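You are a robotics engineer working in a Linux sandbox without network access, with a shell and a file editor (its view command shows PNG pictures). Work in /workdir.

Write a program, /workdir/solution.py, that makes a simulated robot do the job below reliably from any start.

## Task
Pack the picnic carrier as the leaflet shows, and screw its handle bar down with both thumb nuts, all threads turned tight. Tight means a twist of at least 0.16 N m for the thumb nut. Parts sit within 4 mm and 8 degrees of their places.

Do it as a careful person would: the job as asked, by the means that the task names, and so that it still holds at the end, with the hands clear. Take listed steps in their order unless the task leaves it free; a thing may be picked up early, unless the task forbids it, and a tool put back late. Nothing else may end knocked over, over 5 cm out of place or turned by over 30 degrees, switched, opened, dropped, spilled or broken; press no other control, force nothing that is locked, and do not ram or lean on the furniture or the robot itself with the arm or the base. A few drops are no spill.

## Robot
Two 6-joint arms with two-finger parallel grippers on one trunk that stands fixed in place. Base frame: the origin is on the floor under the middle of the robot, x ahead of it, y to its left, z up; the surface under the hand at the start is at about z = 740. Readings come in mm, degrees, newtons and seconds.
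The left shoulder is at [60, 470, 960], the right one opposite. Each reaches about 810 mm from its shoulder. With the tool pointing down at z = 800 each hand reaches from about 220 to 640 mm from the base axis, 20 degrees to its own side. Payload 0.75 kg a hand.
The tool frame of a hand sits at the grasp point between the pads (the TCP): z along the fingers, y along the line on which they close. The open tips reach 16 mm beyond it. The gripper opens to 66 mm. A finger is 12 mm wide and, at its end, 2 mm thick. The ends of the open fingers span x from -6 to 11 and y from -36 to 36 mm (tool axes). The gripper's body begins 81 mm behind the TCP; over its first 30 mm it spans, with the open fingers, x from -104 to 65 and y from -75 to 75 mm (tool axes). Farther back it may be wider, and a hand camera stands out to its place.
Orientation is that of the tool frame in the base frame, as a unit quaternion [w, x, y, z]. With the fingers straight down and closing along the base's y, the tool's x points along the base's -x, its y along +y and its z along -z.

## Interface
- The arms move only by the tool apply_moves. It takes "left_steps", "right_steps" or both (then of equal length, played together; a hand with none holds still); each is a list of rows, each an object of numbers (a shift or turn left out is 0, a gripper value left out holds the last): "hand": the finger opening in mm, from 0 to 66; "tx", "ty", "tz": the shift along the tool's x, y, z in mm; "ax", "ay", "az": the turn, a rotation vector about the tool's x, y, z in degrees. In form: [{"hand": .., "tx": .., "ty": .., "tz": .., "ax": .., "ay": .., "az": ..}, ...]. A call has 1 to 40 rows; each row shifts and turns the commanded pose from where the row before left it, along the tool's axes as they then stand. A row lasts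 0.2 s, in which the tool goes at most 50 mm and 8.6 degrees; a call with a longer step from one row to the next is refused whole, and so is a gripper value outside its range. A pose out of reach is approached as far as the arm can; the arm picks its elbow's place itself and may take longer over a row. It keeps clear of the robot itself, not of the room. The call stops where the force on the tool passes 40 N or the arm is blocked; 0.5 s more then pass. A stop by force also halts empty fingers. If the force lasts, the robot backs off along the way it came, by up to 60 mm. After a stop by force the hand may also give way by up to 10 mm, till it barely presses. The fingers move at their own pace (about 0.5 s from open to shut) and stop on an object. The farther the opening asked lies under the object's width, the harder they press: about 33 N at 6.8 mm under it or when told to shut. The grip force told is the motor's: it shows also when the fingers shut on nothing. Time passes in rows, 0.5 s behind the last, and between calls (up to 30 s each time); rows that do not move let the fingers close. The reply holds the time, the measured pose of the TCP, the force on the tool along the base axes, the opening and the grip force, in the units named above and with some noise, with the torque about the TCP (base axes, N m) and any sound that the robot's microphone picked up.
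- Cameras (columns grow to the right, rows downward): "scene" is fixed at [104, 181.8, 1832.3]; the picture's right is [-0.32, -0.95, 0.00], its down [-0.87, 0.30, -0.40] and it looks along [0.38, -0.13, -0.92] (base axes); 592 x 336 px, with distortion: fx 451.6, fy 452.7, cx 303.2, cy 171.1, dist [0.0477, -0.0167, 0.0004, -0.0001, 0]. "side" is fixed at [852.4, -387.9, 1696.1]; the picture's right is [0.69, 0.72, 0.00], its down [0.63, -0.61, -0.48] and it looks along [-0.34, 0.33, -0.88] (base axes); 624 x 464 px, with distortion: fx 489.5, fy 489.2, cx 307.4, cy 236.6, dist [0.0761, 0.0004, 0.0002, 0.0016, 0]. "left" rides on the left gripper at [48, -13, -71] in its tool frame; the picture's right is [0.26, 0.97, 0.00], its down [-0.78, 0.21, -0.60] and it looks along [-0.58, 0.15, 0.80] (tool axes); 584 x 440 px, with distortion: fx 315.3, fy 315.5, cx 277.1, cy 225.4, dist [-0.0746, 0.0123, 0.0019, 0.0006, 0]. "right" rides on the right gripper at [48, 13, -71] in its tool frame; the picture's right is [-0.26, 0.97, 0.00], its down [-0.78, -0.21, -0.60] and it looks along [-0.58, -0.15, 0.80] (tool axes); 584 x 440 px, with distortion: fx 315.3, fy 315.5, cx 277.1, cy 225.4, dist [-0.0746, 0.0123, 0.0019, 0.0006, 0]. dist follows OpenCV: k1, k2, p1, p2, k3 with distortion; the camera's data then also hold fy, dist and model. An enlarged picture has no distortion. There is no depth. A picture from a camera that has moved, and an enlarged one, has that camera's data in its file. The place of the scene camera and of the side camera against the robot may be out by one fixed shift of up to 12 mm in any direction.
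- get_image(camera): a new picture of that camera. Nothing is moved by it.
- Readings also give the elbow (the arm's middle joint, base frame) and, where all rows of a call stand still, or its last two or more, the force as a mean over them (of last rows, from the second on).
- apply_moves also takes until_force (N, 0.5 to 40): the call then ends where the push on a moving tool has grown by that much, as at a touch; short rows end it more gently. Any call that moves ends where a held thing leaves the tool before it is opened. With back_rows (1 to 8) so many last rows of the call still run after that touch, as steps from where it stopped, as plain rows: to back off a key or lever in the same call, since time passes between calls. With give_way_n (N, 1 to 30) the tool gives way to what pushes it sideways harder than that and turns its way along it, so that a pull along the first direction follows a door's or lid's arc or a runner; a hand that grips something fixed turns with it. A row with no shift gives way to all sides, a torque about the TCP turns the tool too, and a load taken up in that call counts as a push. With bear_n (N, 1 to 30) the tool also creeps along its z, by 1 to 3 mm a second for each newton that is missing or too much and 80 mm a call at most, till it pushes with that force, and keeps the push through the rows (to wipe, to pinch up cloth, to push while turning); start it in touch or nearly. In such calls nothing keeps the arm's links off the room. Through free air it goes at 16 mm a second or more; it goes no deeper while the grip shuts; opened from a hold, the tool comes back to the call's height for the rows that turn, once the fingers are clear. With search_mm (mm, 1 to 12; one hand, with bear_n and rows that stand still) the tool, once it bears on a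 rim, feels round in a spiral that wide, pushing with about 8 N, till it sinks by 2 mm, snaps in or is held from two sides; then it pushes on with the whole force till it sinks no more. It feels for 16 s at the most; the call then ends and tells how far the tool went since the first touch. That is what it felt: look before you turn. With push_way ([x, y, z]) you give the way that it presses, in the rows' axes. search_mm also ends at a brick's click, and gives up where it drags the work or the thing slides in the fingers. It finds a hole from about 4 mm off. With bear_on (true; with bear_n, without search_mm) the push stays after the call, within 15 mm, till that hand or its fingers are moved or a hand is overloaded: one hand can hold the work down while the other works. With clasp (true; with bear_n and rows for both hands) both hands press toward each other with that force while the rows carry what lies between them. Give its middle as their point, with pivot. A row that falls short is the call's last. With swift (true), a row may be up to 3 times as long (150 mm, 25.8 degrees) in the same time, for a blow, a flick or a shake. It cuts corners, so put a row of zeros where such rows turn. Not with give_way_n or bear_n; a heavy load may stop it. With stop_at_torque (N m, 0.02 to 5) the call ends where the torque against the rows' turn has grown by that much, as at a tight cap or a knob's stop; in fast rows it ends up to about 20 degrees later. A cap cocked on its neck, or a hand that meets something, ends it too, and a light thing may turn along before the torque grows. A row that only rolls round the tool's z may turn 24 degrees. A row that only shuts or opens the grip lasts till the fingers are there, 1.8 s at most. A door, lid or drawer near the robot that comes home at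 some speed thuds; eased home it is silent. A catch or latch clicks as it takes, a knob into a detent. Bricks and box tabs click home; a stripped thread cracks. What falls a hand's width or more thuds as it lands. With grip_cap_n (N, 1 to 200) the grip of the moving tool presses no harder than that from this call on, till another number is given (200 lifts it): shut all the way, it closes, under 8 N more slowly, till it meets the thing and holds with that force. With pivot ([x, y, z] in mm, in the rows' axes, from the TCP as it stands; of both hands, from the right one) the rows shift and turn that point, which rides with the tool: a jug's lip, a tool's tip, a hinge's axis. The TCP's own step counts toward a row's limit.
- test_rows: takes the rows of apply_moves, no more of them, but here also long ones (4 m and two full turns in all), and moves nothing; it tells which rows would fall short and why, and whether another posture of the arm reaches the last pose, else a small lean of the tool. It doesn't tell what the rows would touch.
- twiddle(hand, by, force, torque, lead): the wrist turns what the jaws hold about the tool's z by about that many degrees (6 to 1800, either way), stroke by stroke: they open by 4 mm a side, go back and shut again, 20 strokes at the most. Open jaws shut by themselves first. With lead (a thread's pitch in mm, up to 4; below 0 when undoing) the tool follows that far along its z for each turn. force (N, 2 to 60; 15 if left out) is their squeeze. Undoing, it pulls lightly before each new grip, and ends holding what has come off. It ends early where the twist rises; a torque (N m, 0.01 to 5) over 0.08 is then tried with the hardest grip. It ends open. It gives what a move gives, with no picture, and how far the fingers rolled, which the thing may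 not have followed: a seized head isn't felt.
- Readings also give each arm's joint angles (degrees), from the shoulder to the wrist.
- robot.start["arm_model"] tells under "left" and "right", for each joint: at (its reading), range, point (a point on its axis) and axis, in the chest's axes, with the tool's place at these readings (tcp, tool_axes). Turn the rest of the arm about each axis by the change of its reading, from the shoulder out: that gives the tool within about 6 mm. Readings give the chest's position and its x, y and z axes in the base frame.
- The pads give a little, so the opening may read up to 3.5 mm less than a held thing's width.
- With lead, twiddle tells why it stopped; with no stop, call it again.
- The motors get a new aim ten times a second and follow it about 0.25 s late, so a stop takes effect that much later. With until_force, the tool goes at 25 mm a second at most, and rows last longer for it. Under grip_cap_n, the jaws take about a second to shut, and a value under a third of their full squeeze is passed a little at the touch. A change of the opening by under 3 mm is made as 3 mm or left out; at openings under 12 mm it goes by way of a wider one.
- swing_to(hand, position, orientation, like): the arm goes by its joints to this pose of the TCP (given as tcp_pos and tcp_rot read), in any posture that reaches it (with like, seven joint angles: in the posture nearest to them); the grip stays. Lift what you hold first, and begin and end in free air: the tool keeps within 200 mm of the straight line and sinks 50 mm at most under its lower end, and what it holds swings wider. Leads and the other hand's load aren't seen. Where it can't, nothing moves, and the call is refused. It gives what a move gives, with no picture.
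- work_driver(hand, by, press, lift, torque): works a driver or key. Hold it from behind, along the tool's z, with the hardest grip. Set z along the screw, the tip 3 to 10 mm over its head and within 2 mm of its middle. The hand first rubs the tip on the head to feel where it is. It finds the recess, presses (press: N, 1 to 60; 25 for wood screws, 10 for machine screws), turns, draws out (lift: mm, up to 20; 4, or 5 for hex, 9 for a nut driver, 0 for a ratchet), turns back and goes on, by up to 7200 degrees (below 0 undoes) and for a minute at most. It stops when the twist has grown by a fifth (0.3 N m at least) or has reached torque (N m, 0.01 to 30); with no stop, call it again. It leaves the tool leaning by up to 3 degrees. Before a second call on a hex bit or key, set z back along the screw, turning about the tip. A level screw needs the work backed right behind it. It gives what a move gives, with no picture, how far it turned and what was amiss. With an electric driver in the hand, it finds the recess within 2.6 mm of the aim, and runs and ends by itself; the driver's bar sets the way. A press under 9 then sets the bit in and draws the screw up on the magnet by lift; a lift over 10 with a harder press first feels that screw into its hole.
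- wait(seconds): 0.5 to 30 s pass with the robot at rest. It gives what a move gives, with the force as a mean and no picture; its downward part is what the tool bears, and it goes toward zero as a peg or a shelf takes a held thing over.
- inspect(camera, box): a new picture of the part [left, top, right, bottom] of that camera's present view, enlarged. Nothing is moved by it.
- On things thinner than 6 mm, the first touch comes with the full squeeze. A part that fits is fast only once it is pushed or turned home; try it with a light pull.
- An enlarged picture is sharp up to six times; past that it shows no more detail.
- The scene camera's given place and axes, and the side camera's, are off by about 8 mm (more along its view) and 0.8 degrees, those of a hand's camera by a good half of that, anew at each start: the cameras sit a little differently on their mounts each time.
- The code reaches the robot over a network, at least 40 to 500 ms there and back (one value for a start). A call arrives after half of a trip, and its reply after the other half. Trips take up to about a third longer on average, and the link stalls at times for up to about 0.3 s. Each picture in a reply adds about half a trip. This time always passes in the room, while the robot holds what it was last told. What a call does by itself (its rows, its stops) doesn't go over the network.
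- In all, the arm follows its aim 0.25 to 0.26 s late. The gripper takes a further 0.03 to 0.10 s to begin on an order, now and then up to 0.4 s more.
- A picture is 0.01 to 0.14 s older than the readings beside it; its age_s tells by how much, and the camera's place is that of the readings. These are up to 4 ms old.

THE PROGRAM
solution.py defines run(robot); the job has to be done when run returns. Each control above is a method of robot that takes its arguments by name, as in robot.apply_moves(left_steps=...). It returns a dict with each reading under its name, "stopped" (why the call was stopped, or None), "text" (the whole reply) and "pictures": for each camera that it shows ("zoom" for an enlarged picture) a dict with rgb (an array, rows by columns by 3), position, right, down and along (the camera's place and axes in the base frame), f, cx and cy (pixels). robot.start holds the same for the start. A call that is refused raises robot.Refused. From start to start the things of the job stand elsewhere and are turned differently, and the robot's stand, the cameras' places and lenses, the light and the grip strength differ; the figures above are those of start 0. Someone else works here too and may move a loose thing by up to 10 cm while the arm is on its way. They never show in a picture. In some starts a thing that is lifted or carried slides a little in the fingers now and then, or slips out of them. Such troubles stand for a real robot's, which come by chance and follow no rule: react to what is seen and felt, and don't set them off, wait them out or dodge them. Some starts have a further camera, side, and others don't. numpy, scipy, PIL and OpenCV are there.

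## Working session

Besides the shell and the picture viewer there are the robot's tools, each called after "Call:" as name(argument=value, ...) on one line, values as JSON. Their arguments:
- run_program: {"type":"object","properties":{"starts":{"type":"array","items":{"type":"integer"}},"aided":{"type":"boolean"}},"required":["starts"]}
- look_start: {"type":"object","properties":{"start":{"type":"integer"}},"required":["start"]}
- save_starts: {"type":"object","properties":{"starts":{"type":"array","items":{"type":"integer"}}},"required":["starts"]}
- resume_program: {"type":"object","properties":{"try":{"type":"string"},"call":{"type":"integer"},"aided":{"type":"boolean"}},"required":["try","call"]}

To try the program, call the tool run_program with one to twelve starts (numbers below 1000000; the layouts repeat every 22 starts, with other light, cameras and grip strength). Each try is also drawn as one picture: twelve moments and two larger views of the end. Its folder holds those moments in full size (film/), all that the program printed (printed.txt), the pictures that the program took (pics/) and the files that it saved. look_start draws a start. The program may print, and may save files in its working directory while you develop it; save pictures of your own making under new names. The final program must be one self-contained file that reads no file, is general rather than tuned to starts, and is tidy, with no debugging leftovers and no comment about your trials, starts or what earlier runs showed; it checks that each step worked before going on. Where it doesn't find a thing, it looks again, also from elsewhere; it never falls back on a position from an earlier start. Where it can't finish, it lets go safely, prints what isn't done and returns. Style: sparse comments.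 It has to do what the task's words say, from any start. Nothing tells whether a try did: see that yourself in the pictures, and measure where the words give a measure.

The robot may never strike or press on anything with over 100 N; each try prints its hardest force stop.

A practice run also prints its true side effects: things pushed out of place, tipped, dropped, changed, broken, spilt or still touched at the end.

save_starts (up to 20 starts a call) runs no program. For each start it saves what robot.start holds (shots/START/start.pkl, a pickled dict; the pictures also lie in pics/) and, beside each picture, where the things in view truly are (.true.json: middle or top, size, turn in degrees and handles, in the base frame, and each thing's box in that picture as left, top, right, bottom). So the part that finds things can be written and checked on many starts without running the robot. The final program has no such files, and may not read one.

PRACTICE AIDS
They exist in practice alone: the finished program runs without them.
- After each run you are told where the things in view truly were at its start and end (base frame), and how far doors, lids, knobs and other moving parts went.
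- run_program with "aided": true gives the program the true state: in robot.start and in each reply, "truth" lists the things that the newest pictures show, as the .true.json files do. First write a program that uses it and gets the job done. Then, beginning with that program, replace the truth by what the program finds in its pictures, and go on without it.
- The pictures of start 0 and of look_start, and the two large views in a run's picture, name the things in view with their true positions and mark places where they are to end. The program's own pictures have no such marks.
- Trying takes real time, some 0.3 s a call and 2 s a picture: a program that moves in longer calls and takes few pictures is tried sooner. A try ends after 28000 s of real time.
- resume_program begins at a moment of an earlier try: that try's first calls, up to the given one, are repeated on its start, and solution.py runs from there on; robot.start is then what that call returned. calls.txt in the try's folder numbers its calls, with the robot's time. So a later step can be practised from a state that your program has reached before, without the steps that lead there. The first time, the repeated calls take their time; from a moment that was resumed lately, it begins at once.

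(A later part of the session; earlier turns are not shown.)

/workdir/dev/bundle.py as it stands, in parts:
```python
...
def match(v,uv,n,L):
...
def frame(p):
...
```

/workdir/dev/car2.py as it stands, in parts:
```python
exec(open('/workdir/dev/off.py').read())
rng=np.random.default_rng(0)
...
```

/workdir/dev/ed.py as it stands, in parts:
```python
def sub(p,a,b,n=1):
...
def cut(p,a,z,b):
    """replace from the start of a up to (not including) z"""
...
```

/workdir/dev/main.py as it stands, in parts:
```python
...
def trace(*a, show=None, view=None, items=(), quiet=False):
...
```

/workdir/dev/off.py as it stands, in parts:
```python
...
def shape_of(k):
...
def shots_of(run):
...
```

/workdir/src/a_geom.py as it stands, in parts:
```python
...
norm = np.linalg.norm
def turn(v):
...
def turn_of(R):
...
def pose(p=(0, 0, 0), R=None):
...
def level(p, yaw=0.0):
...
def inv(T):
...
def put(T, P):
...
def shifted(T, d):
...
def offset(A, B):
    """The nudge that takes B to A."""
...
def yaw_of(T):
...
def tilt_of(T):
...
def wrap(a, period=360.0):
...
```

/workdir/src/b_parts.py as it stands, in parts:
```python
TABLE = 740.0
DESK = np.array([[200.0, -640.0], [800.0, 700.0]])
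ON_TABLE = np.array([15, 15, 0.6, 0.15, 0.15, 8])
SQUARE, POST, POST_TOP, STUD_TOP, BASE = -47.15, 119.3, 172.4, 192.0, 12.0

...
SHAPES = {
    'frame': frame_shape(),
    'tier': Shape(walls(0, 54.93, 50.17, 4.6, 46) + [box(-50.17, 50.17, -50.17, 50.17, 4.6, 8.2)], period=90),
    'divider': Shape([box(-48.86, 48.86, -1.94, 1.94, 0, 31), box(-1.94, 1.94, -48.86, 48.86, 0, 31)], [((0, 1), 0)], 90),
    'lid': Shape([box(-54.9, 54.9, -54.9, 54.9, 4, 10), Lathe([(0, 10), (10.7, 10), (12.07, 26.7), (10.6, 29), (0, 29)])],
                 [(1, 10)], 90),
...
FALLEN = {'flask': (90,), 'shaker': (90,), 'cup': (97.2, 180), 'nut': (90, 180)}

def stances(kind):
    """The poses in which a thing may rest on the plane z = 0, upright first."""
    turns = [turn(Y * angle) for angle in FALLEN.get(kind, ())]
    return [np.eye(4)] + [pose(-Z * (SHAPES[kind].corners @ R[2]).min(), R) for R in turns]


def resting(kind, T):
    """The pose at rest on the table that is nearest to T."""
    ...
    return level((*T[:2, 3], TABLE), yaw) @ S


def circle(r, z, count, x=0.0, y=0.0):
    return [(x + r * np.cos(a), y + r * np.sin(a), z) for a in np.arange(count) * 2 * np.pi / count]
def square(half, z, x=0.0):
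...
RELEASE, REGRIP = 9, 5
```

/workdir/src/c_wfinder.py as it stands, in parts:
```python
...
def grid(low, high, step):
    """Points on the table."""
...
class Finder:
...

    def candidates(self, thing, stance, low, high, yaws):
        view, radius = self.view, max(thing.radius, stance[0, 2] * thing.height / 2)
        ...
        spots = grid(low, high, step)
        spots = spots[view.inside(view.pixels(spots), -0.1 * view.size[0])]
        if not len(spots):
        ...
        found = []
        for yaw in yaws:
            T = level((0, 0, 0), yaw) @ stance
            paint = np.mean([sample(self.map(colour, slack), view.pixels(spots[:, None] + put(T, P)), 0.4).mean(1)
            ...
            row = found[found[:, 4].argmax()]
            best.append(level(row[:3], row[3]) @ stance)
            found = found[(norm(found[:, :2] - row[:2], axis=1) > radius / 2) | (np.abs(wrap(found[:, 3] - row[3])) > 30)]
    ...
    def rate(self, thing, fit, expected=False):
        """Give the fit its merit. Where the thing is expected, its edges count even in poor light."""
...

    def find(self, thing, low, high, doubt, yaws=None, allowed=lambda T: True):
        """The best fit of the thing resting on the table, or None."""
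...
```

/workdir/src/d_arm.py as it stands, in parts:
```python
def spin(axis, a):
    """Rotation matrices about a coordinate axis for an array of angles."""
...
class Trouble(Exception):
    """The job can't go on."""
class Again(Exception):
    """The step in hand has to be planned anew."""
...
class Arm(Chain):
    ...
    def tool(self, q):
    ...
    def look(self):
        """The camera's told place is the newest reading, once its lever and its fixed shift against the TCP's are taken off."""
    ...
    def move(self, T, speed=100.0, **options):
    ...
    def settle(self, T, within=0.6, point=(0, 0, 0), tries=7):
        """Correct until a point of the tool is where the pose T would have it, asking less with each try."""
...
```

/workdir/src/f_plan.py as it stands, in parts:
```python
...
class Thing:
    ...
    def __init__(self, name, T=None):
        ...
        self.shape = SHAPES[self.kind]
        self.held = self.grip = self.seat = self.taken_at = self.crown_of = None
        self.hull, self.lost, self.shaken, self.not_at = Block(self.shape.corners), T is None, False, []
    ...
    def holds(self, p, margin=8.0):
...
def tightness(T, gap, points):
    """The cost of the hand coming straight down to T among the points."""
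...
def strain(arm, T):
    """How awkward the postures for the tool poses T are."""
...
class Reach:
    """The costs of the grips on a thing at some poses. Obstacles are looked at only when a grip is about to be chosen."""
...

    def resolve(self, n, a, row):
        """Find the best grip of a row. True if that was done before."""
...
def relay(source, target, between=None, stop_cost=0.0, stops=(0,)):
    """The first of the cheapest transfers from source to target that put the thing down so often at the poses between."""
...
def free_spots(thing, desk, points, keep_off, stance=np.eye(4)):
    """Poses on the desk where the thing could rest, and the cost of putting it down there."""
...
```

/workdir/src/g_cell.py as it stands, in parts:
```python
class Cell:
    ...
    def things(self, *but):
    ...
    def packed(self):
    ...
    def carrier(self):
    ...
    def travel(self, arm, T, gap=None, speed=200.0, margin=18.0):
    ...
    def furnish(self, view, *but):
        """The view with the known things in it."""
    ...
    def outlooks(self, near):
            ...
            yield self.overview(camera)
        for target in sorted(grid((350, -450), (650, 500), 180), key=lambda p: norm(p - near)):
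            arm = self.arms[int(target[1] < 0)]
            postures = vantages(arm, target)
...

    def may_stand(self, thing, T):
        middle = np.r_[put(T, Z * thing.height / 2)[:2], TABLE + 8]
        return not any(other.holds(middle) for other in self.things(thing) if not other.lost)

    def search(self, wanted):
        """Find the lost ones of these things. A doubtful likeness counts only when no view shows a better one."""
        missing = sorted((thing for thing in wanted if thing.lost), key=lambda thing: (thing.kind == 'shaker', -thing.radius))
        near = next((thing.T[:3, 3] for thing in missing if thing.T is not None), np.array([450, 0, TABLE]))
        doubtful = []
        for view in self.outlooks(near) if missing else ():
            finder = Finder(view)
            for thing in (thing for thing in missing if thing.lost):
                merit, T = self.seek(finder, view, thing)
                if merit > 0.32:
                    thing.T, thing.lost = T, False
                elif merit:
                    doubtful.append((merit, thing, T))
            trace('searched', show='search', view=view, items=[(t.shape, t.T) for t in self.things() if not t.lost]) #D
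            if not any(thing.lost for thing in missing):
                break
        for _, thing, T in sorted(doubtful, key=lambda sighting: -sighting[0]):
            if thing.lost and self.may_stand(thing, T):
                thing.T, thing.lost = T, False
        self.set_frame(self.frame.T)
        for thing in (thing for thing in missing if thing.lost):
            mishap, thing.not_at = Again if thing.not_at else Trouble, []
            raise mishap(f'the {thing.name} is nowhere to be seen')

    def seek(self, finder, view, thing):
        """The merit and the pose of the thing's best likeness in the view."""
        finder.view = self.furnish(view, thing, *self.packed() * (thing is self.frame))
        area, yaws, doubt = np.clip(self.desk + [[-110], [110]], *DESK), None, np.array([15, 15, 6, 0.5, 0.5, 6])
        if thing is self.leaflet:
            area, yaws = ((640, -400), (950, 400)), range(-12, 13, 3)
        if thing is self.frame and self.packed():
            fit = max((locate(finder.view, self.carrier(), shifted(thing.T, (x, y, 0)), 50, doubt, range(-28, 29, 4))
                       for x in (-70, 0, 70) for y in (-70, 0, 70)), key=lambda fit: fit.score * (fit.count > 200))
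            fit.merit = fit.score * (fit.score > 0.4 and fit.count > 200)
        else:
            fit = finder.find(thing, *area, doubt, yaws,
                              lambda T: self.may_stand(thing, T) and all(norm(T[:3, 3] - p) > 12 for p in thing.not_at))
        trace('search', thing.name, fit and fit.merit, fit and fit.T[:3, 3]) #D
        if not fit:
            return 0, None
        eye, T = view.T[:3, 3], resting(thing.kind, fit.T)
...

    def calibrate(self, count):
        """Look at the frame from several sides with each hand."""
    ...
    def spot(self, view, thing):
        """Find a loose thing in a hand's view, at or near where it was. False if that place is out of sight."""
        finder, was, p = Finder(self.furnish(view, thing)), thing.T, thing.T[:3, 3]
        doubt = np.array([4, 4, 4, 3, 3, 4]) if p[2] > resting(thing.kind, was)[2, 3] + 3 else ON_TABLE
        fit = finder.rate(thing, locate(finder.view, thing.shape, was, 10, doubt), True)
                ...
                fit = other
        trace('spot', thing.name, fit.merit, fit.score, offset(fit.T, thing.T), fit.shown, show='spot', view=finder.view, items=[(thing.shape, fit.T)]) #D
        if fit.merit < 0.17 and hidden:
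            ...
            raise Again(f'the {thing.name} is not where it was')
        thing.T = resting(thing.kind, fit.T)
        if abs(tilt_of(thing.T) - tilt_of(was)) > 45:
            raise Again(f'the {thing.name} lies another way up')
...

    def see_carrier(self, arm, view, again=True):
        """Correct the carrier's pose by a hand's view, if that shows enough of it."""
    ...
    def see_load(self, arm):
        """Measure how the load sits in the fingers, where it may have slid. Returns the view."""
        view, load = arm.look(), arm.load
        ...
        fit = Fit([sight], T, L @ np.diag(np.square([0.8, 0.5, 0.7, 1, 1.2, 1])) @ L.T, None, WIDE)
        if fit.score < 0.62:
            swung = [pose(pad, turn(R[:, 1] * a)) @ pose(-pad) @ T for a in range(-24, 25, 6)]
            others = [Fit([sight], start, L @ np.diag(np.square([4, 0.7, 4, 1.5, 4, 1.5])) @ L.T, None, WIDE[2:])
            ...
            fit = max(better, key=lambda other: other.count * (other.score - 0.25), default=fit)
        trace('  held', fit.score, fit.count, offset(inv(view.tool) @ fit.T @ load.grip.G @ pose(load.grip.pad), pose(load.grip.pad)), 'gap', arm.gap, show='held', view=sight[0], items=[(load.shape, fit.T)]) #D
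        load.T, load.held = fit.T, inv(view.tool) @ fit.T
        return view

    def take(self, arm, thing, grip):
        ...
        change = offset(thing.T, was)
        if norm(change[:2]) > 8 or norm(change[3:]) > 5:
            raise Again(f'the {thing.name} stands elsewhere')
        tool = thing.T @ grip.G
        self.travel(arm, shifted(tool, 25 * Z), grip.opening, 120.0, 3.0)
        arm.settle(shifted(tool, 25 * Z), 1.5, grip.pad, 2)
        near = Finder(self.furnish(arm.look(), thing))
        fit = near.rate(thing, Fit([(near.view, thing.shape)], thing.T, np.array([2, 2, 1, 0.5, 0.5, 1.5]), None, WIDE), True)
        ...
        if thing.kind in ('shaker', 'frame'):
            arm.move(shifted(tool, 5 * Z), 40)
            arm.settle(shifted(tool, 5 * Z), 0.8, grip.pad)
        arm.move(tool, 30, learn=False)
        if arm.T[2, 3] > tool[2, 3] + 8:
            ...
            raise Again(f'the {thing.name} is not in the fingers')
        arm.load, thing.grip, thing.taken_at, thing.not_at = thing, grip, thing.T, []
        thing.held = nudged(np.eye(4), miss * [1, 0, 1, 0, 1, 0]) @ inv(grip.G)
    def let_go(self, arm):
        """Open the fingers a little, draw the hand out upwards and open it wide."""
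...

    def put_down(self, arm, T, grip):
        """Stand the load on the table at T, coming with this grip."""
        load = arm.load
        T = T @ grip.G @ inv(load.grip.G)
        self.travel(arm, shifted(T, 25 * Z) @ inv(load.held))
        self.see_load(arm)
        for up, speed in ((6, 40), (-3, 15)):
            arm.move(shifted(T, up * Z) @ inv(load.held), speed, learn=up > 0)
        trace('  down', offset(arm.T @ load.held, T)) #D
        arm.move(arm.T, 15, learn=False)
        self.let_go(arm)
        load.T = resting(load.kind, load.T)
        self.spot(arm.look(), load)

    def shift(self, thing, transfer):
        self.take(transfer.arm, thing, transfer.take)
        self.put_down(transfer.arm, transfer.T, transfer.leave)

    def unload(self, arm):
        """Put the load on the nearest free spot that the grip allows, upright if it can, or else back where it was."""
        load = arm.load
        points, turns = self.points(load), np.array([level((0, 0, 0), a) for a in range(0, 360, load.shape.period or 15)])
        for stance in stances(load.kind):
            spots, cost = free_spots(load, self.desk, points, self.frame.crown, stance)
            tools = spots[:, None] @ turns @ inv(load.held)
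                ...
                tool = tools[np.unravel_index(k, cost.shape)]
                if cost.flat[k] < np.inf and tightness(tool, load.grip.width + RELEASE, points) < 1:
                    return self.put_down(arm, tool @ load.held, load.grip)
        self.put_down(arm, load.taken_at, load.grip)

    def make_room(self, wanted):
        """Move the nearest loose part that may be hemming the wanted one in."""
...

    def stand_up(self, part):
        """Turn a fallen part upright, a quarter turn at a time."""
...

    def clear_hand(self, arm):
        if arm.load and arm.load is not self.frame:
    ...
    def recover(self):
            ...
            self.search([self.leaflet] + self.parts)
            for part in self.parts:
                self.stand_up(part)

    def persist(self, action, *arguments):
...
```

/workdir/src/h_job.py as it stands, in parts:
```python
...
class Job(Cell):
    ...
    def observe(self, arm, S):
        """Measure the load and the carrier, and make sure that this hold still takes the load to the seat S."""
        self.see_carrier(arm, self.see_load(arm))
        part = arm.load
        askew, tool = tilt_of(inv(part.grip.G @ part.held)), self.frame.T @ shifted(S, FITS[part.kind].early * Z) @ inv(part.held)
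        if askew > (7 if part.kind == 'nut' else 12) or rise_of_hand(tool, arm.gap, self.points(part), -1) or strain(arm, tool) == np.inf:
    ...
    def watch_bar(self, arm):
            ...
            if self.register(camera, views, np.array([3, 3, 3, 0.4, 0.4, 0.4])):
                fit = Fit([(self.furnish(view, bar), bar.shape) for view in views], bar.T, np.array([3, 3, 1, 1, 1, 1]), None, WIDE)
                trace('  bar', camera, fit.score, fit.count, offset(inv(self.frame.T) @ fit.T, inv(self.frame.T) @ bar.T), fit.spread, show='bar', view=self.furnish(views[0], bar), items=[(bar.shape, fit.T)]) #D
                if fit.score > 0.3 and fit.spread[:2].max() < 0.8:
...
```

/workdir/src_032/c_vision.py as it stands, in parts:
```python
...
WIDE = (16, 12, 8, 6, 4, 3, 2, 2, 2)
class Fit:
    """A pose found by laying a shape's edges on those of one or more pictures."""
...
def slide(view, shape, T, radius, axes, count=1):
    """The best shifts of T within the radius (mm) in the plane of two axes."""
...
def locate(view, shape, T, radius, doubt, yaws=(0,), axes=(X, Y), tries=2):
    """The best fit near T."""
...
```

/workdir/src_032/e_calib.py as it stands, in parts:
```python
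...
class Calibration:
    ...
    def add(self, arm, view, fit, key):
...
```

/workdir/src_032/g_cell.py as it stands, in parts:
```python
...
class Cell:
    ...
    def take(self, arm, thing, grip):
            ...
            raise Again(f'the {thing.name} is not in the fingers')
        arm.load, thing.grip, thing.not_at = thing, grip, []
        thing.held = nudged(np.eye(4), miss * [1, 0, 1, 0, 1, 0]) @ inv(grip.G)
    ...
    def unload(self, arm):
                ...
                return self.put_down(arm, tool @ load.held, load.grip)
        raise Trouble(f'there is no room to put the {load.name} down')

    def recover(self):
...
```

View /tmp/m.png

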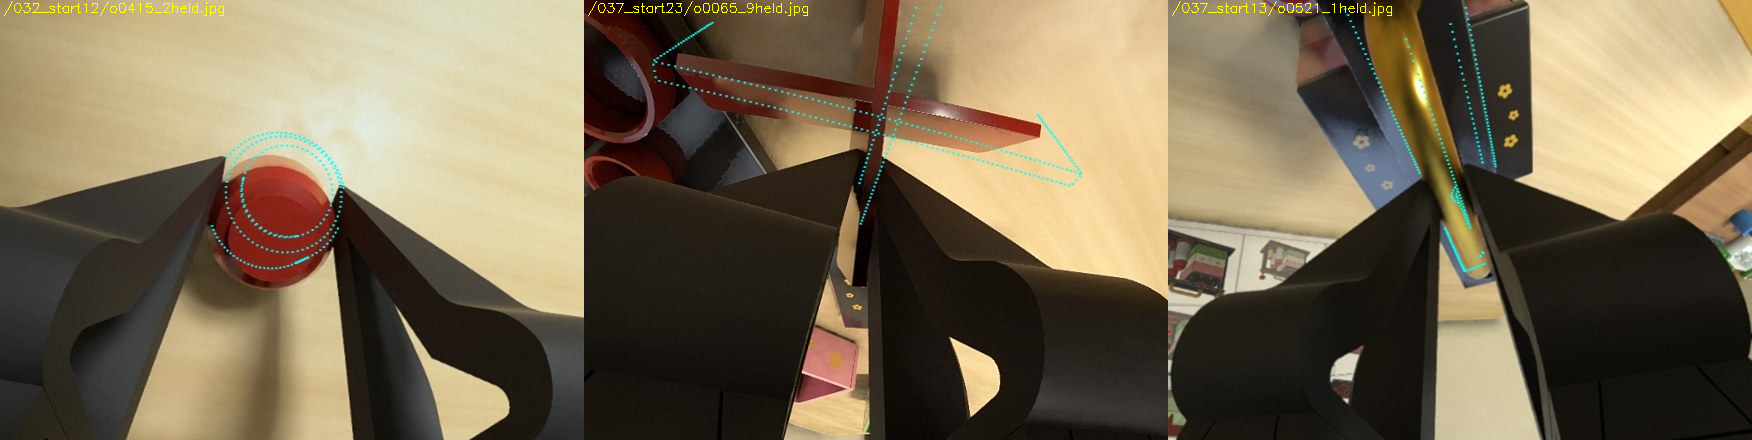

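```bash
cd /workdir && cat > dev/h2.py <<'E'
exec(open('/workdir/dev/off.py').read())
import time
def case(run,n):
    s=[s for s in shots_of(run) if s['n']==n and s['show']=='held'][0]
    v=s['get'](); k,T=s['items'][0]; return v,shape_of(k),T,k
for run,n in (('032_start12',415),('037_start23',65),('037_start24',197),('037_start24',200)):
    v,shape,T,k=case(run,n)
    R=v.tool[:3,:3]; pad=put(v.tool,(3,0,10))
    L = block_diag(R, R); L[:3, 3:] = np.radians(np.cross(R.T, T[:3, 3] - pad)).T
    res=[]
    for a in range(-72,73,6):
        S=pose(pad, turn(R[:, 1] * a)) @ pose(-pad) @ T
        for m,start in slide(v,shape,S,16,R.T[[0,2]],2):
            f=Fit([(v,shape)],start,L @ np.diag(np.square([4, 0.7, 4, 1.5, 4, 1.5])) @ L.T,None,WIDE[2:])
            D=inv(v.tool)@f.T@inv(inv(v.tool)@T); p=np.array([3,0,10])
            res.append((f.score,f.count,a,m,*(put(D,p)-p),*turn_of(D[:3,:3])))
    print(run,n,k); print(np.array(sorted(res)[::-1][:6]))
E
timeout 500 python3 dev/h2.py; python3 - <<'E'
import pickle
L=pickle.load(open('/workdir/runs/037_start13/log.pkl','rb'))
for n in (403,412,414,416,426,429,441,456,471,485,500,509,521,526):
    print(n,[(t['name'],t['centre'],t['yaw'],t['tilt']) for t in L[n][2].get('truth',[]) if t['name'] in('handle bar','carrier frame')])
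import glob,re,collections
C=collections.defaultdict(list)
for r in sorted(glob.glob('/workdir/runs/03[27]_*')):
    k=0
    for l in open(r+'/trace.txt'):
        if ' took ' in l: k=0
        if ' aligned' in l: k+=1
        m=re.match(r'\d+ RESULT (.*?) \d',l)
        if m: C[m[1]].append(k)
for k,v in C.items(): print(k,v)
E
```

```text
032_start12 415 cup
[[  0.61 228.    18.     0.35  -8.71  -0.22  -3.18  -1.2   19.51  -0.63]
 [  0.59 228.    24.     0.34  -8.69  -0.24  -3.17  -1.08  19.84  -0.6 ]
 [  0.33 218.     6.     0.36 -11.35   0.41   0.89  -0.03   5.53  -0.12]
 [  0.32 200.    36.     0.28 -13.89   0.32   0.56  -0.    34.81  -0.25]
 [  0.3  232.    30.     0.29  -7.01  -0.47  -3.4   -0.62  28.03  -0.04]
 [  0.3  230.    12.     0.38  -6.13   0.16  -3.47  -0.15  11.61  -0.17]]
037_start23 65 divider
[[  0.29 299.   -66.     0.3    1.69   0.43   2.76   1.05 -66.78  -0.62]
 [  0.29 300.   -66.     0.3    1.83   0.39   2.56   0.93 -67.24  -0.56]
 [  0.29 327.   -72.     0.33   1.34   0.01  -3.55  -0.06 -71.79   0.04]
 [  0.29 318.   -72.     0.32   3.11  -0.02  -0.66  -0.06 -71.36  -0.07]
 [  0.26 284.   -60.     0.28   0.93   0.43   2.93   1.36 -62.85  -1.18]
 [  0.22 211.   -42.     0.27  -6.26  -0.13  16.67   0.12 -42.06  -0.31]]
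037_start24 197 divider
[[  0.83 261.   -48.     0.55   1.44  -0.09   9.89   0.05 -51.24   0.04]
 [  0.83 264.   -54.     0.56   1.6   -0.1    9.71   0.06 -52.07   0.01]
 [  0.77 269.   -60.     0.47   1.91  -0.07   9.34   0.13 -53.44  -0.08]
 [  0.69 245.   -42.     0.43   0.59  -0.15  11.68  -1.08 -46.7    0.26]
 [  0.62 282.   -54.     0.42   5.48   0.54   7.67   0.78 -54.72  -0.18]
 [  0.6  283.   -60.     0.45   3.61   0.29   6.44   1.52 -59.28  -0.48]]
037_start24 200 divider
[[  0.75 250.   -48.     0.37   2.61  -0.36   9.18   0.82 -47.01  -1.21]
 [  0.75 248.   -42.     0.39   2.47  -0.32   9.32   0.83 -45.76  -1.17]
 [  0.63 273.   -48.     0.35   3.89   0.35   3.97   1.18 -48.13  -1.26]
 [  0.63 237.   -36.     0.38   1.96  -0.25  10.35  -0.45 -40.66  -0.88]
 [  0.61 277.   -54.     0.33   4.1    0.33   3.54   1.16 -49.34  -1.29]
 [  0.48 287.   -54.     0.32   5.47   0.34  -0.98   0.7  -52.46  -1.18]]
403 [('carrier frame', [397.0, 22.0, 836.0], -135.0, 0), ('handle bar', [481.0, -440.0, 765.0], 52.0, 0)]
412 [('carrier frame', [397.0, 22.0, 836.0], -135.0, 0), ('handle bar', [395.0, 26.0, 968.0], 46.0, 2)]
414 [('carrier frame', [397.0, 22.0, 836.0], -135.0, 0), ('handle bar', [404.0, 29.0, 957.0], 44.0, 0)]
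416 [('carrier frame', [397.0, 22.0, 836.0], -135.0, 0), ('handle bar', [404.0, 29.0, 957.0], 44.0, 0)]
426 [('carrier frame', [397.0, 22.0, 836.0], -135.0, 0), ('handle bar', [404.0, 28.0, 957.0], 44.0, 0)]
429 [('carrier frame', [397.0, 22.0, 836.0], -135.0, 0), ('handle bar', [402.0, 27.0, 965.0], 44.0, 1)]
441 [('carrier frame', [397.0, 22.0, 836.0], -135.0, 0), ('handle bar', [405.0, 28.0, 957.0], 44.0, 0)]
456 [('carrier frame', [397.0, 22.0, 836.0], -135.0, 0), ('handle bar', [406.0, 29.0, 957.0], 46.0, 1)]
471 [('carrier frame', [397.0, 22.0, 836.0], -135.0, 0), ('handle bar', [406.0, 27.0, 957.0], 45.0, 0)]
485 [('carrier frame', [397.0, 22.0, 836.0], -135.0, 0), ('handle bar', [404.0, 30.0, 957.0], 45.0, 1)]
500 [('carrier frame', [397.0, 22.0, 836.0], -135.0, 0), ('handle bar', [407.0, 26.0, 957.0], 46.0, 3)]
509 [('carrier frame', [397.0, 22.0, 836.0], -135.0, 0), ('handle bar', [411.0, 29.0, 956.0], 45.0, 5)]
521 [('carrier frame', [397.0, 22.0, 836.0], -135.0, 0), ('handle bar', [405.0, 24.0, 957.0], 45.0, 7)]
526 [('carrier frame', [397.0, 22.0, 836.0], -135.0, 0), ('handle bar', [530.0, -126.0, 809.0], 30.0, 7)]
green tier [1, 1, 1, 1, 1, 2, 2, 1, 1, 1, 1, 1, 1, 2, 1]
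divider [1, 1, 1, 1, 1, 1, 1, 1, 1, 1, 1, 1, 1, 1]
white tier [1, 1, 1, 1, 1, 2, 1, 1, 1, 1, 1, 1, 1]
pink tier [1, 1, 1, 1, 1, 8, 1, 1, 1, 1, 1, 1, 1]
lid [1, 1, 1, 1, 1, 1, 1, 1, 1, 1, 2, 1, 1]
shaker [1, 1, 1, 1, 1, 1, 1, 1, 1, 1, 1, 1]
flask [1, 1, 1, 1, 1, 1, 1, 1, 1, 2, 1, 1, 1, 1, 1, 1, 2, 1, 1, 1, 1, 1, 1]
cup [1, 1, 1, 1, 1, 1, 1, 1, 1, 1, 1, 1, 1, 1, 2, 1, 1, 1, 1, 1, 1, 1]
bar [1, 1, 1, 1, 1, 1, 1, 1, 1, 2, 1]
nut [1, 2, 1, 1, 1, 1, 1, 1, 1, 1, 1, 1, 1, 1, 1, 1, 1, 1, 1, 1, 1, 1]
```

```bash
cd /workdir && cp -r src src_037 && python3 - <<'E'
exec(open('dev/ed.py').read())
# parts
sub('src/b_parts.py',"ON_TABLE = np.array([15, 15, 0.6, 0.15, 0.15, 8])\n","ON_TABLE, ADRIFT = np.array([15, 15, 0.6, 0.15, 0.15, 8]), np.array([15, 15, 15, 10, 10, 10])\n")
sub('src/b_parts.py',"""    turns = [turn(Y * angle) for angle in FALLEN.get(kind, ())]
    return [np.eye(4)] + [pose(-Z * (SHAPES[kind].corners @ R[2]).min(), R) for R in turns]
""","""    return [np.eye(4)] + [touching(kind, turn(Y * angle)) for angle in FALLEN.get(kind, ())]
""")
sub('src/b_parts.py',"def stances(kind):","""def touching(kind, R):
    return pose(-Z * (SHAPES[kind].corners @ R[2]).min(), R)


def stances(kind):""")
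sub('src/b_parts.py',"def circle(","""def aground(kind, T):
    rest = resting(kind, T)
    return T[2, 3] < rest[2, 3] + 3 and norm(T[:3, 2] - rest[:3, 2]) < 0.09


def circle(""")
# finder
cut('src/c_wfinder.py',"    def candidates(","        spots = spots[view.inside","""    def candidates(self, thing, stance, low, high, yaws=None, ground=None):
        \"\"\"Rough poses in this stance, each with its likeness, on the table or at the heights that ground tells.\"\"\"
        if yaws is None and abs(stance[2, 2]) > 0.5:
            yaws = np.arange(0, thing.shape.period or 1, 6 if thing.shape.period == 90 else 4)
        view, radius = self.view, max(thing.radius, stance[0, 2] * thing.height / 2)
        step = np.clip(radius / 12, 2.5, 9)
        spots = grid(low, high, step)
        if ground:
            spots[:, 2] = ground(spots + put(stance, Z * thing.height / 2) * (abs(stance[2, 2]) > 0.5))
""")
sub('src/c_wfinder.py',"        for yaw in yaws:\n","        for yaw in range(0, 360, 10) if yaws is None else yaws:\n")
sub('src/c_wfinder.py',"best.append(level(row[:3], row[3]) @ stance)","best.append((row[4], level(row[:3], row[3]) @ stance))")
cut('src/c_wfinder.py',"    def find(",None,'''    def best(self, thing, starts, doubt, allowed):
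        fits = [self.rate(thing, Fit([(self.view, thing.shape)], T, doubt, None, WIDE)) for _, T in starts]
        return max((fit for fit in fits if fit.merit > 0.2 and allowed(fit.T)), key=lambda fit: fit.merit, default=None)

    def find(self, thing, low, high, doubt, yaws=None, allowed=lambda T: True):
        """The best fit of the thing resting on the table, or None."""
        poses = stances(thing.kind)[:3 if thing.shaken else 1]
        return self.best(thing, [start for S in poses for start in self.candidates(thing, S, low, high, yaws)], doubt, allowed)

    def find_adrift(self, thing, low, high, ground, allowed):
        """The best fit of the thing lying on others, or leaning on them."""
        starts = []
        for S in stances(thing.kind):
            ways = range(0, 360, 60) if abs(S[2, 2]) > 0.5 else (90, 270)
            middle = pose(Z * thing.height / 2)
            leans = [S] + [S @ middle @ pose(R=turn(22 * spin(2, float(way)) @ X)) @ inv(middle) for way in ways]
            starts += sorted((start for lean in leans for start in self.candidates(thing, lean, low, high, None, ground)),
                             key=lambda start: -start[0])[:16]
        return self.best(thing, starts, ADRIFT, allowed)
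''')
# lying stances are centred on their middle, so that heights can be looked up there
sub('src/c_wfinder.py',"ground(spots + put(stance, Z * thing.height / 2) * (abs(stance[2, 2]) > 0.5))","ground(spots)")
sub('src/c_wfinder.py',"""            middle = pose(Z * thing.height / 2)
            leans = [S] + [S @ middle @ pose(R=turn(22 * spin(2, float(way)) @ X)) @ inv(middle) for way in ways]
""","""            middle = pose(Z * thing.height / 2)
            S = shifted(S, -put(S, middle[:3, 3]) * [1, 1, 0])
            leans = [S] + [S @ middle @ pose(R=turn(22 * spin(2, float(way)) @ X)) @ inv(middle) for way in ways]
""")
# cell
cut('src/g_cell.py',"    def may_stand(","    def search(",'''    def may_stand(self, thing, T):
        """Whether the pose is not that of the thing's twin, nor on the table within something else."""
        middle, others = put(T, Z * thing.height / 2)[:2], [other for other in self.things(thing) if not other.lost]
        if any(norm(put(o.T, Z * o.height / 2)[:2] - middle) < o.radius + 8 for o in others if o.name == thing.name):
            return False
        return T[2, 3] > resting(thing.kind, T)[2, 3] + 8 or not any(other.holds(np.r_[middle, TABLE + 8]) for other in others)

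    def ground(self, thing, spots):
        """The heights at which the thing would be held up over the spots."""
        points, reach = self.points(thing), 0.6 * min(thing.radius, 77)
        return [points[near, 2].max(initial=TABLE) for near in cKDTree(points[:, :2]).query_ball_point(spots[:, :2], reach)]

    def likeness(self, finder, thing, area, doubt, yaws=None):
        """The thing's best fit on the table or, if it was shaken, on top of others near where it was. Or None."""
        def allowed(T):
            return self.may_stand(thing, T) and all(norm(T[:3, 3] - p) > 12 for p in thing.not_at)

        fit = finder.find(thing, *area, doubt, yaws, allowed)
        if fit:
            eye, T = finder.view.T[:3, 3], resting(thing.kind, fit.T)
            ray = fit.T[:3, 3] - eye
            fit.T = pose(eye + ray * (T[2, 3] - eye[2]) / ray[2], T[:3, :3])
        if thing.shaken and thing is not self.frame and not (fit and fit.merit > 0.5):
            p = thing.T[:3, 3]
            other = finder.find_adrift(thing, p - 140, p + 140, functools.partial(self.ground, thing), allowed)
            trace('  adrift', fit and fit.merit, other and (other.merit, other.score, other.shown), other and other.T[:3, 3], other and tilt_of(other.T)) #D
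            if other and not (fit and 1.15 * fit.merit > other.merit):
                return other
        return fit

''')
cut('src/g_cell.py',"    def seek(","    def calibrate(",'''    def seek(self, finder, view, thing):
        """The merit and the pose of the thing's best likeness in the view."""
        finder.view = self.furnish(view, thing, *self.packed() * (thing is self.frame))
        doubt = np.array([15, 15, 6, 0.5, 0.5, 6])
        if thing is self.frame and self.packed():
            fit = max((locate(finder.view, self.carrier(), shifted(thing.T, (x, y, 0)), 50, doubt, range(-28, 29, 4))
                       for x in (-70, 0, 70) for y in (-70, 0, 70)), key=lambda fit: fit.score * (fit.count > 200))
            return fit.score * (fit.score > 0.4 and fit.count > 200), resting('frame', fit.T)
        if thing is self.leaflet:
            fit = self.likeness(finder, thing, ((640, -400), (950, 400)), doubt, range(-12, 13, 3))
        else:
            fit = self.likeness(finder, thing, np.clip(self.desk + [[-110], [110]], *DESK), doubt)
        trace('search', thing.name, fit and fit.merit, fit and fit.T[:3, 3], fit and tilt_of(fit.T)) #D
        return (fit.merit, fit.T) if fit else (0, None)

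''')
cut('src/g_cell.py',"        doubt = np.array([4, 4, 4, 3, 3, 4]) if p[2]","        trace('spot'","""        flat = aground(thing.kind, was)
        fit = finder.rate(thing, locate(finder.view, thing.shape, was, 10, ON_TABLE if flat else ADRIFT / 2), True)
        hidden = fit.shown < 0.3
        if (fit.merit < 0.45 or thing.shaken and thing.kind in FALLEN) and not hidden:
            other = self.likeness(finder, thing, (p - 125, p + 125), ON_TABLE)
            if other and other.merit > fit.merit and (other.score > fit.score or fit.merit < 0.17):
                fit = other
""")
cut('src/g_cell.py',"        thing.T = resting(thing.kind, fit.T)\n        if abs(tilt","    def see_carrier(","""        thing.T, thing.lost = resting(thing.kind, fit.T) if aground(thing.kind, fit.T) else fit.T, False
        if abs(tilt_of(thing.T) - tilt_of(was)) > 45:
            raise Again(f'the {thing.name} lies another way up')
        if tilt_of(was) < 45:
            spun = yaw_of(inv(was) @ thing.T)
            thing.T = thing.T @ level((0, 0, 0), wrap(spun, thing.shape.period or 1e-6) - spun)
        elif thing.kind in FALLEN:
            thing.T = thing.T @ level((0, 0, 0), -yaw_of(inv(was) @ thing.T))
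        return True

""")
sub('src/g_cell.py',"        for target in sorted(grid((350, -450), (650, 500), 180), key=lambda p: norm(p - near)):\n","        for target in [near] + sorted(grid((350, -450), (650, 500), 180), key=lambda p: norm(p - near)):\n")
sub('src/g_cell.py',"        near = next((thing.T[:3, 3] for thing in missing if thing.T is not None), np.array([450, 0, TABLE]))\n","        near = np.r_[next((thing.T[:2, 3] for thing in missing if thing.T is not None), (450, 0)), TABLE]\n")
E
sed -n '/def spot/,/def see_carrier/p' src/g_cell.py
```

```text
    def spot(self, view, thing):
        """Find a loose thing in a hand's view, at or near where it was. False if that place is out of sight."""
        finder, was, p = Finder(self.furnish(view, thing)), thing.T, thing.T[:3, 3]
        flat = aground(thing.kind, was)
        fit = finder.rate(thing, locate(finder.view, thing.shape, was, 10, ON_TABLE if flat else ADRIFT / 2), True)
        hidden = fit.shown < 0.3
        if (fit.merit < 0.45 or thing.shaken and thing.kind in FALLEN) and not hidden:
            other = self.likeness(finder, thing, (p - 125, p + 125), ON_TABLE)
            if other and other.merit > fit.merit and (other.score > fit.score or fit.merit < 0.17):
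                fit = other
        trace('spot', thing.name, fit.merit, fit.score, offset(fit.T, thing.T), fit.shown, show='spot', view=finder.view, items=[(thing.shape, fit.T)]) #D
        if fit.merit < 0.17 and hidden:
            return False
        if fit.merit < 0.17:
            thing.lose()
            thing.not_at.append(p)
            raise Again(f'the {thing.name} is not where it was')
        thing.T, thing.lost = resting(thing.kind, fit.T) if aground(thing.kind, fit.T) else fit.T, False
        if abs(tilt_of(thing.T) - tilt_of(was)) > 45:
            raise Again(f'the {thing.name} lies another way up')
        if tilt_of(was) < 45:
            spun = yaw_of(inv(was) @ thing.T)
            thing.T = thing.T @ level((0, 0, 0), wrap(spun, thing.shape.period or 1e-6) - spun)
        elif thing.kind in FALLEN:
            thing.T = thing.T @ level((0, 0, 0), -yaw_of(inv(was) @ thing.T))
        return True

    def see_carrier(self, arm, view, again=True):
```

```bash
cd /workdir && python3 - <<'E'
exec(open('dev/ed.py').read())
cut('src/g_cell.py',"        thing.T, thing.lost = resting(thing.kind, fit.T) if aground","    def see_carrier(","""        T = resting(thing.kind, fit.T) if aground(thing.kind, fit.T) else fit.T
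        spun = yaw_of(inv(was) @ T)
        thing.T, thing.lost = T @ level((0, 0, 0), wrap(spun, thing.shape.period or 1e-6) - spun), False
        if abs(tilt_of(T) - tilt_of(was)) > 45:
            raise Again(f'the {thing.name} lies another way up')
        return True

""")
sub('src/g_cell.py',"""        flat = aground(thing.kind, was)
        fit = finder.rate(thing, locate(finder.view, thing.shape, was, 10, ON_TABLE if flat else ADRIFT / 2), True)
""","""        radius, doubt = (10, ON_TABLE) if aground(thing.kind, was) else (20, ADRIFT / 2)
        fit = finder.rate(thing, locate(finder.view, thing.shape, was, radius, doubt), True)
""")
cut('src/g_cell.py',"        if fit.score < 0.62:\n","        trace('  held'","""        first, loose = fit, L @ np.diag(np.square([4, 0.7, 4, 1.5, 4, 1.5])) @ L.T
        for enough, swings in ((0.62, range(-24, 25, 6)), (0.4, [s * a for a in range(30, 91, 6) for s in (1, -1)])):
            if fit.score < enough:
                swung = [pose(pad, turn(R[:, 1] * a)) @ pose(-pad) @ T for a in swings]
                others = [Fit([sight], start, loose, None, WIDE[2:])
                          for S in swung for _, start in slide(*sight, S, 16, R.T[[0, 2]], 2)]
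                better = [other for other in others if other.score > max(1.2 * fit.score, 0.36) and other.count > 0.6 * first.count]
                fit = max(better, key=lambda other: other.count * (other.score - 0.25), default=fit)
""")
sub('src/g_cell.py',"""        load.T, load.held = fit.T, inv(view.tool) @ fit.T
        return view
""","""        load.T, load.held = fit.T, inv(view.tool) @ fit.T
        return view, fit.score
""")
sub('src/g_cell.py','''where it may have slid. Returns the view."""''','''where it may have slid. Returns the view and how well it fits."""''')
sub('src/h_job.py',"""        self.see_carrier(arm, self.see_load(arm))
        part = arm.load
""","""        part, (view, score) = arm.load, self.see_load(arm)
        if score < 0.2:
            raise Again(f'the {part.name} can not be made out in the fingers')
        self.see_carrier(arm, view)
""")
sub('src/g_cell.py',"if norm(change[:2]) > 8 or norm(change[3:]) > 5:","if norm(change[:3]) > 8 or norm(change[3:]) > 5:")
sub('src/g_cell.py',"""        tool = thing.T @ grip.G
        self.travel(arm, shifted(tool, 25 * Z), grip.opening, 120.0, 3.0)
        arm.settle(shifted(tool, 25 * Z), 1.5, grip.pad, 2)
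""","""        tool, up = thing.T @ grip.G, thing.T[:3, 2] if tilt_of(thing.T) < 45 else Z
        self.travel(arm, shifted(tool, 25 * up), grip.opening, 120.0, 3.0)
        arm.settle(shifted(tool, 25 * up), 1.5, grip.pad, 2)
""")
sub('src/g_cell.py',"""            arm.move(shifted(tool, 5 * Z), 40)
            arm.settle(shifted(tool, 5 * Z), 0.8, grip.pad)
""","""            arm.move(shifted(tool, 5 * up), 40)
            arm.settle(shifted(tool, 5 * up), 0.8, grip.pad)
""")
sub('src/g_cell.py',"arm.load, thing.grip, thing.taken_at, thing.not_at = thing, grip, thing.T, []","arm.load, thing.grip, thing.not_at = thing, grip, []")
sub('src/f_plan.py',"self.seat = self.taken_at = self.crown_of","self.seat = self.crown_of")
cut('src/g_cell.py',"    def put_down(","    def shift(",'''    def put_down(self, arm, T, grip):
        """Stand the load on the table at T, coming with this grip. If it meets something on the way down, it is left there."""
        load = arm.load
        T, held = T @ grip.G @ inv(load.grip.G), load.held
        self.travel(arm, shifted(T, 25 * Z) @ inv(held))
        self.see_load(arm)
        tool = T @ inv(load.held)
        if tilt_of(inv(held) @ load.held) > 10 and strain(arm, tool) + tightness(tool, arm.gap + RELEASE, self.points(load)) > 20:
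            raise Again(f'the {load.name} has swung in the fingers')
        with contextlib.suppress(Again):
            arm.move(shifted(tool, 6 * Z), 40)
            arm.move(shifted(tool, -3 * Z), 15, learn=False)
            trace('  down', offset(arm.T @ load.held, T)) #D
            arm.move(arm.T, 15, learn=False)
        self.let_go(arm)
        load.shaken |= not aground(load.kind, shifted(load.T, -5 * Z))
        load.T = resting(load.kind, T)
        self.spot(arm.look(), load)

''')
sub('src/g_cell.py',"""        self.let_go(arm)
        load.shaken |= not aground(load.kind, shifted(load.T, -5 * Z))
""","""        load.shaken |= not aground(load.kind, shifted(load.T, -5 * Z))
        self.let_go(arm)
""")
sub('src/g_cell.py',"upright if it can, or else back where it was.","upright if it can, or else as it hangs.")
sub('src/g_cell.py',"        for stance in stances(load.kind):\n            spots, cost","        for stance in stances(load.kind) + [touching(load.kind, load.T[:3, :3])]:\n            spots, cost")
sub('src/g_cell.py',"        self.put_down(arm, load.taken_at, load.grip)\n","        raise Trouble(f'there is no room to put the {load.name} down')\n")
sub('src/g_cell.py',"if cost.flat[k] < np.inf and tightness(tool","if cost.flat[k] < 25 and tightness(tool")
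cut('src/g_cell.py',"    def stand_up(","    def clear_hand(",'''    def put_right(self, part):
        """Stand a part that has dropped on the bare table again, turning it upright a quarter turn at a time."""
        for _ in range(8):
            fallen = tilt_of(part.T) > 45
            if not fallen and aground(part.kind, part.T):
                return
            points, kind = self.points(part), 'fallen ' * fallen + part.kind
            (spots, cost), (beds, stop_cost) = (free_spots(part, self.desk, points, self.frame.crown, stances(part.kind)[k])
                                                for k in (0, int(fallen)))
            source, target, between = (Reach(self.arms, kind, poses, points) for poses in (part.T, spots, beds))
            target.add(cost - REGRIP + norm(spots[:, :2, 3] - part.T[:2, 3], axis=1) / 150)
            transfer = relay(source, target, between, stop_cost, (0, 1, 2))
            trace('put right', part.name, tilt_of(part.T), transfer.cost, transfer.stops, transfer.arm and transfer.take.tilt) #D
            if transfer.arm:
                self.shift(part, transfer)
            else:
                self.make_room(part)
        raise Trouble(f'the {part.name} can not be stood up')

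''')
sub('src/g_cell.py',"""            for part in self.parts:
                self.stand_up(part)
""","""            for part in sorted(self.parts, key=lambda part: -part.T[2, 3]):
                if part.seat is None:
                    self.put_right(part)
""")
sub('src/f_plan.py',"    def resolve(self, n, a, row):",'''    def add(self, costs):
        """Add a cost for each pose."""
        self.costs += costs[:, None, None, None]
        self.cost = self.costs.min(3)

    def resolve(self, n, a, row):''')
sub('src/b_parts.py',"def resting(kind, T):","def resting(kind, T):")
sub('src/h_job.py',"""                fit = Fit([(self.furnish(view, bar), bar.shape) for view in views], bar.T, np.array([3, 3, 1, 1, 1, 1]), None, WIDE)
""","""                sights = [(self.furnish(view, bar), bar.shape) for view in views]
                fit = max((Fit(sights, bar.T @ pose((x, 0, 0)), np.array([3, 3, 1, 1, 1, 1]), None, WIDE) for x in range(-20, 21, 4)),
                          key=lambda fit: fit.score)
""")
E
cat > dev/b2.py <<'E'
exec(open('/workdir/dev/off.py').read())
for run in ('037_start13','037_start25','032_start11'):
  for s in [s for s in shots_of(run) if s['show']=='bar'][:3]:
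    v=s['get'](); k,T=s['items'][0]
    fits=[Fit([(v,SHAPES['bar'])],T@pose((x,0,0)),np.array([3,3,1,1,1,1]),None,WIDE) for x in range(-20,21,4)]
    print(run,s['n'],' '.join(f'{f.score:.2f}/{(inv(T)@f.T)[0,3]:.1f}' for f in fits))
E
timeout 500 python3 dev/b2.py; python3 mont.py /tmp/m.png 3 1 runs/037_start13/o0416_*bar.jpg runs/037_start13/o0416_*reg.jpg runs/037_start13/o0414_*held.jpg
```

```text
037_start13 416 0.03/-19.9 0.01/-16.0 0.37/-12.0 0.00/-8.0 0.01/-4.0 0.00/0.0 0.00/4.0 0.00/8.0 0.00/12.0 0.00/16.0 0.00/20.0
037_start13 431 0.26/-20.1 0.42/-16.4 0.42/-12.0 0.31/-8.0 0.36/-4.0 0.53/-0.0 0.57/4.0 0.71/8.0 0.72/12.4 0.76/15.5 0.00/20.0
037_start13 446 0.40/-20.2 0.41/-15.9 0.42/-12.0 0.45/-8.0 0.47/-4.0 0.49/0.0 0.51/4.0 0.65/8.0 0.60/11.4 0.62/16.2 0.62/20.4
037_start25 404 0.04/-20.1 0.53/-18.0 0.39/-12.1 0.51/-10.9 0.27/-4.0 0.00/0.0 0.00/4.0 0.00/8.0 0.00/12.0 0.00/16.0 0.00/20.0
032_start11 445 0.42/-19.7 0.41/-15.4 0.44/-13.1 0.44/-9.3 0.70/-0.1 0.70/-0.1 0.70/-0.0 0.44/8.2 0.42/13.2 0.41/15.4 0.37/18.7
```

View /tmp/m.png

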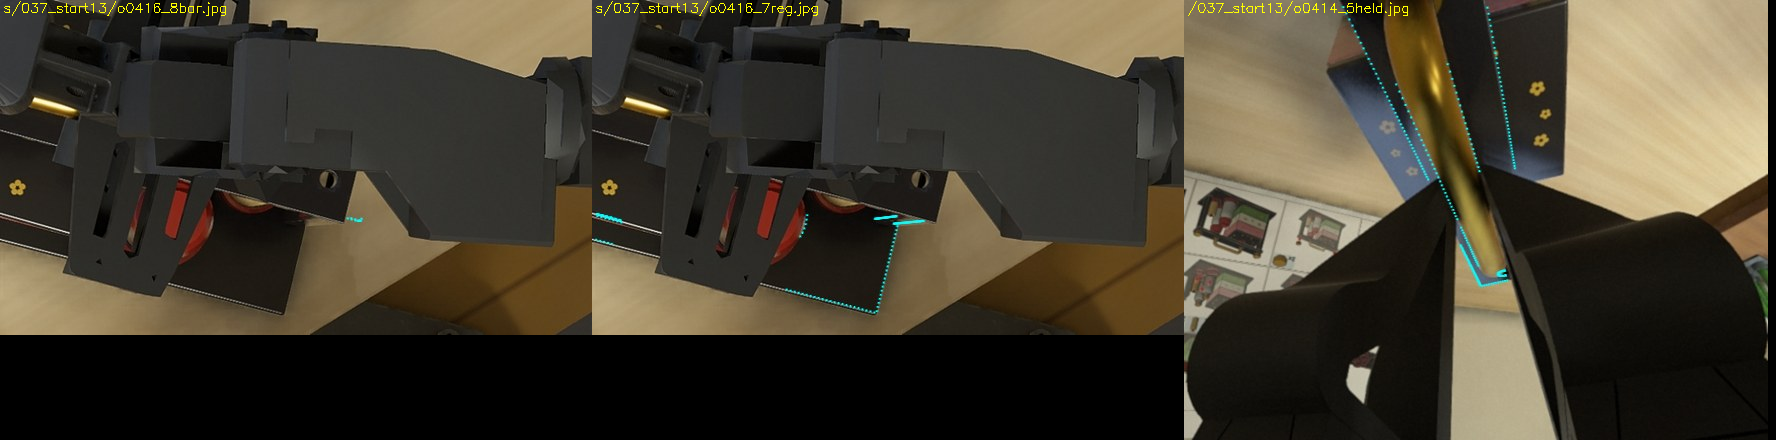

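```bash
cd /workdir && sed -n '/===== .* bar/,/^432/p' runs/037_start13/trace.txt | cut -c1-150 | head -24;  python3 mont.py /tmp/m.png 3 1 runs/037_start13/o0412_*.jpg runs/037_start13/o0414_*carrier.jpg; grep -h " carrier [0-9]" runs/03[27]*/trace.txt | python3 -c "
import sys,re,numpy as np
R=[]
for l in sys.stdin:
    m=re.match(r'(\d+)\s+carrier ([\d.]+) (\d+) \[(.*)\]',l); v=np.array(m[4].split(),float)
    if np.hypot(*v[:2])>2.5 or abs(v[5])>1.5: print(l.strip())
    R.append(1)
print(len(R))"
```

```text
===== 397 bar real 456
397 fetch bar 3.50 0 [397.99  20.59]
399 spot bar 0.41 0.71 [-1.94  0.13 -0.07 -0.02 -0.   -0.03] 1.00
403   near bar 0.38 0.76 0.93 308 [-0.02  0.28 -0.01 -0.23 -0.17 -0.06]
410 took bar right tilt 20.00 gap 9.90 [-1.42 -0.92 -0.36  0.2  -0.12 -0.45] q [ -3.  36. 103.  29.  32. -81.]
412   held 0.63 219 [ 2.5   0.   -3.46  1.58 -0.89 -0.97] gap 9.90
412   carrier 0.62 113 [ 0.23  0.49  0.06 -0.03  0.07 -0.32]
414   held 0.66 226 [ 2.45  0.15 -3.43  1.78 -1.76 -0.82] gap 9.90
414   carrier 0.57 115 [-0.21 -0.08 -0.03  0.02 -0.02 -0.08]
416 register scene 0.69 [ 0.6  -1.08  1.5  -0.05 -0.24  0.44]
416   bar scene 0.46 161 [ 1.43  0.09 -0.05  0.18 -0.1   0.19] [0.62 0.63 1.   0.95 0.96 0.36]
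424   aligned [-0.17 -0.43 24.94 -0.02  0.03 -0.37]
425   wiggled 7.60 [ 2.4   1.43 20.73  0.69 -0.73  0.21]
426   held 0.66 222 [ 3.75  0.21 -3.83  1.93 -1.52 -0.94] gap 9.90
426   carrier 0.60 109 [-0.49 -0.42 -0.27  0.01 -0.02  0.04]
426   bottom [-3.26  0.76 20.9   0.01  0.86  0.04]
429   held 0.66 222 [ 3.69  0.22 -3.84  1.9  -1.74 -0.99] gap 9.90
429   carrier 0.62 106 [-0.05 -0.09  0.05 -0.01  0.01  0.03]
431 register scene 0.69 [ 0.55  0.49  0.68  0.02 -0.02 -0.06]
431   bar scene 0.46 215 [ 1.1  -0.86 -0.03  0.2  -0.01 -0.37] [0.59 0.55 1.   0.94 0.95 0.12]
439   aligned [-0.85 -0.59 25.76  0.03  0.22 -0.24]
440   wiggled 7.60 [ 1.81  1.47 20.7   1.08 -0.64  0.03]
441   held 0.55 230 [ 4.75  0.61 -4.18  2.62 -1.6  -0.87] gap 9.90
441   carrier 0.60 113 [-0.05  0.15  0.08 -0.    0.   -0.02]
715   carrier 0.41 262 [-3.2   4.99 -1.39 -0.08 -0.05  2.38]
418   carrier 0.31 399 [-0.92 19.   -0.2   0.05 -0.01  0.22]
639   carrier 0.56 497 [-1.18 -1.03  0.77 -0.03  0.05 -1.62]
345   carrier 0.38 362 [ 2.34 15.03  0.04  0.04 -0.04  2.08]
353   carrier 0.62 266 [-5.24  2.93  0.14  0.06  0.07 -3.44]
821
```

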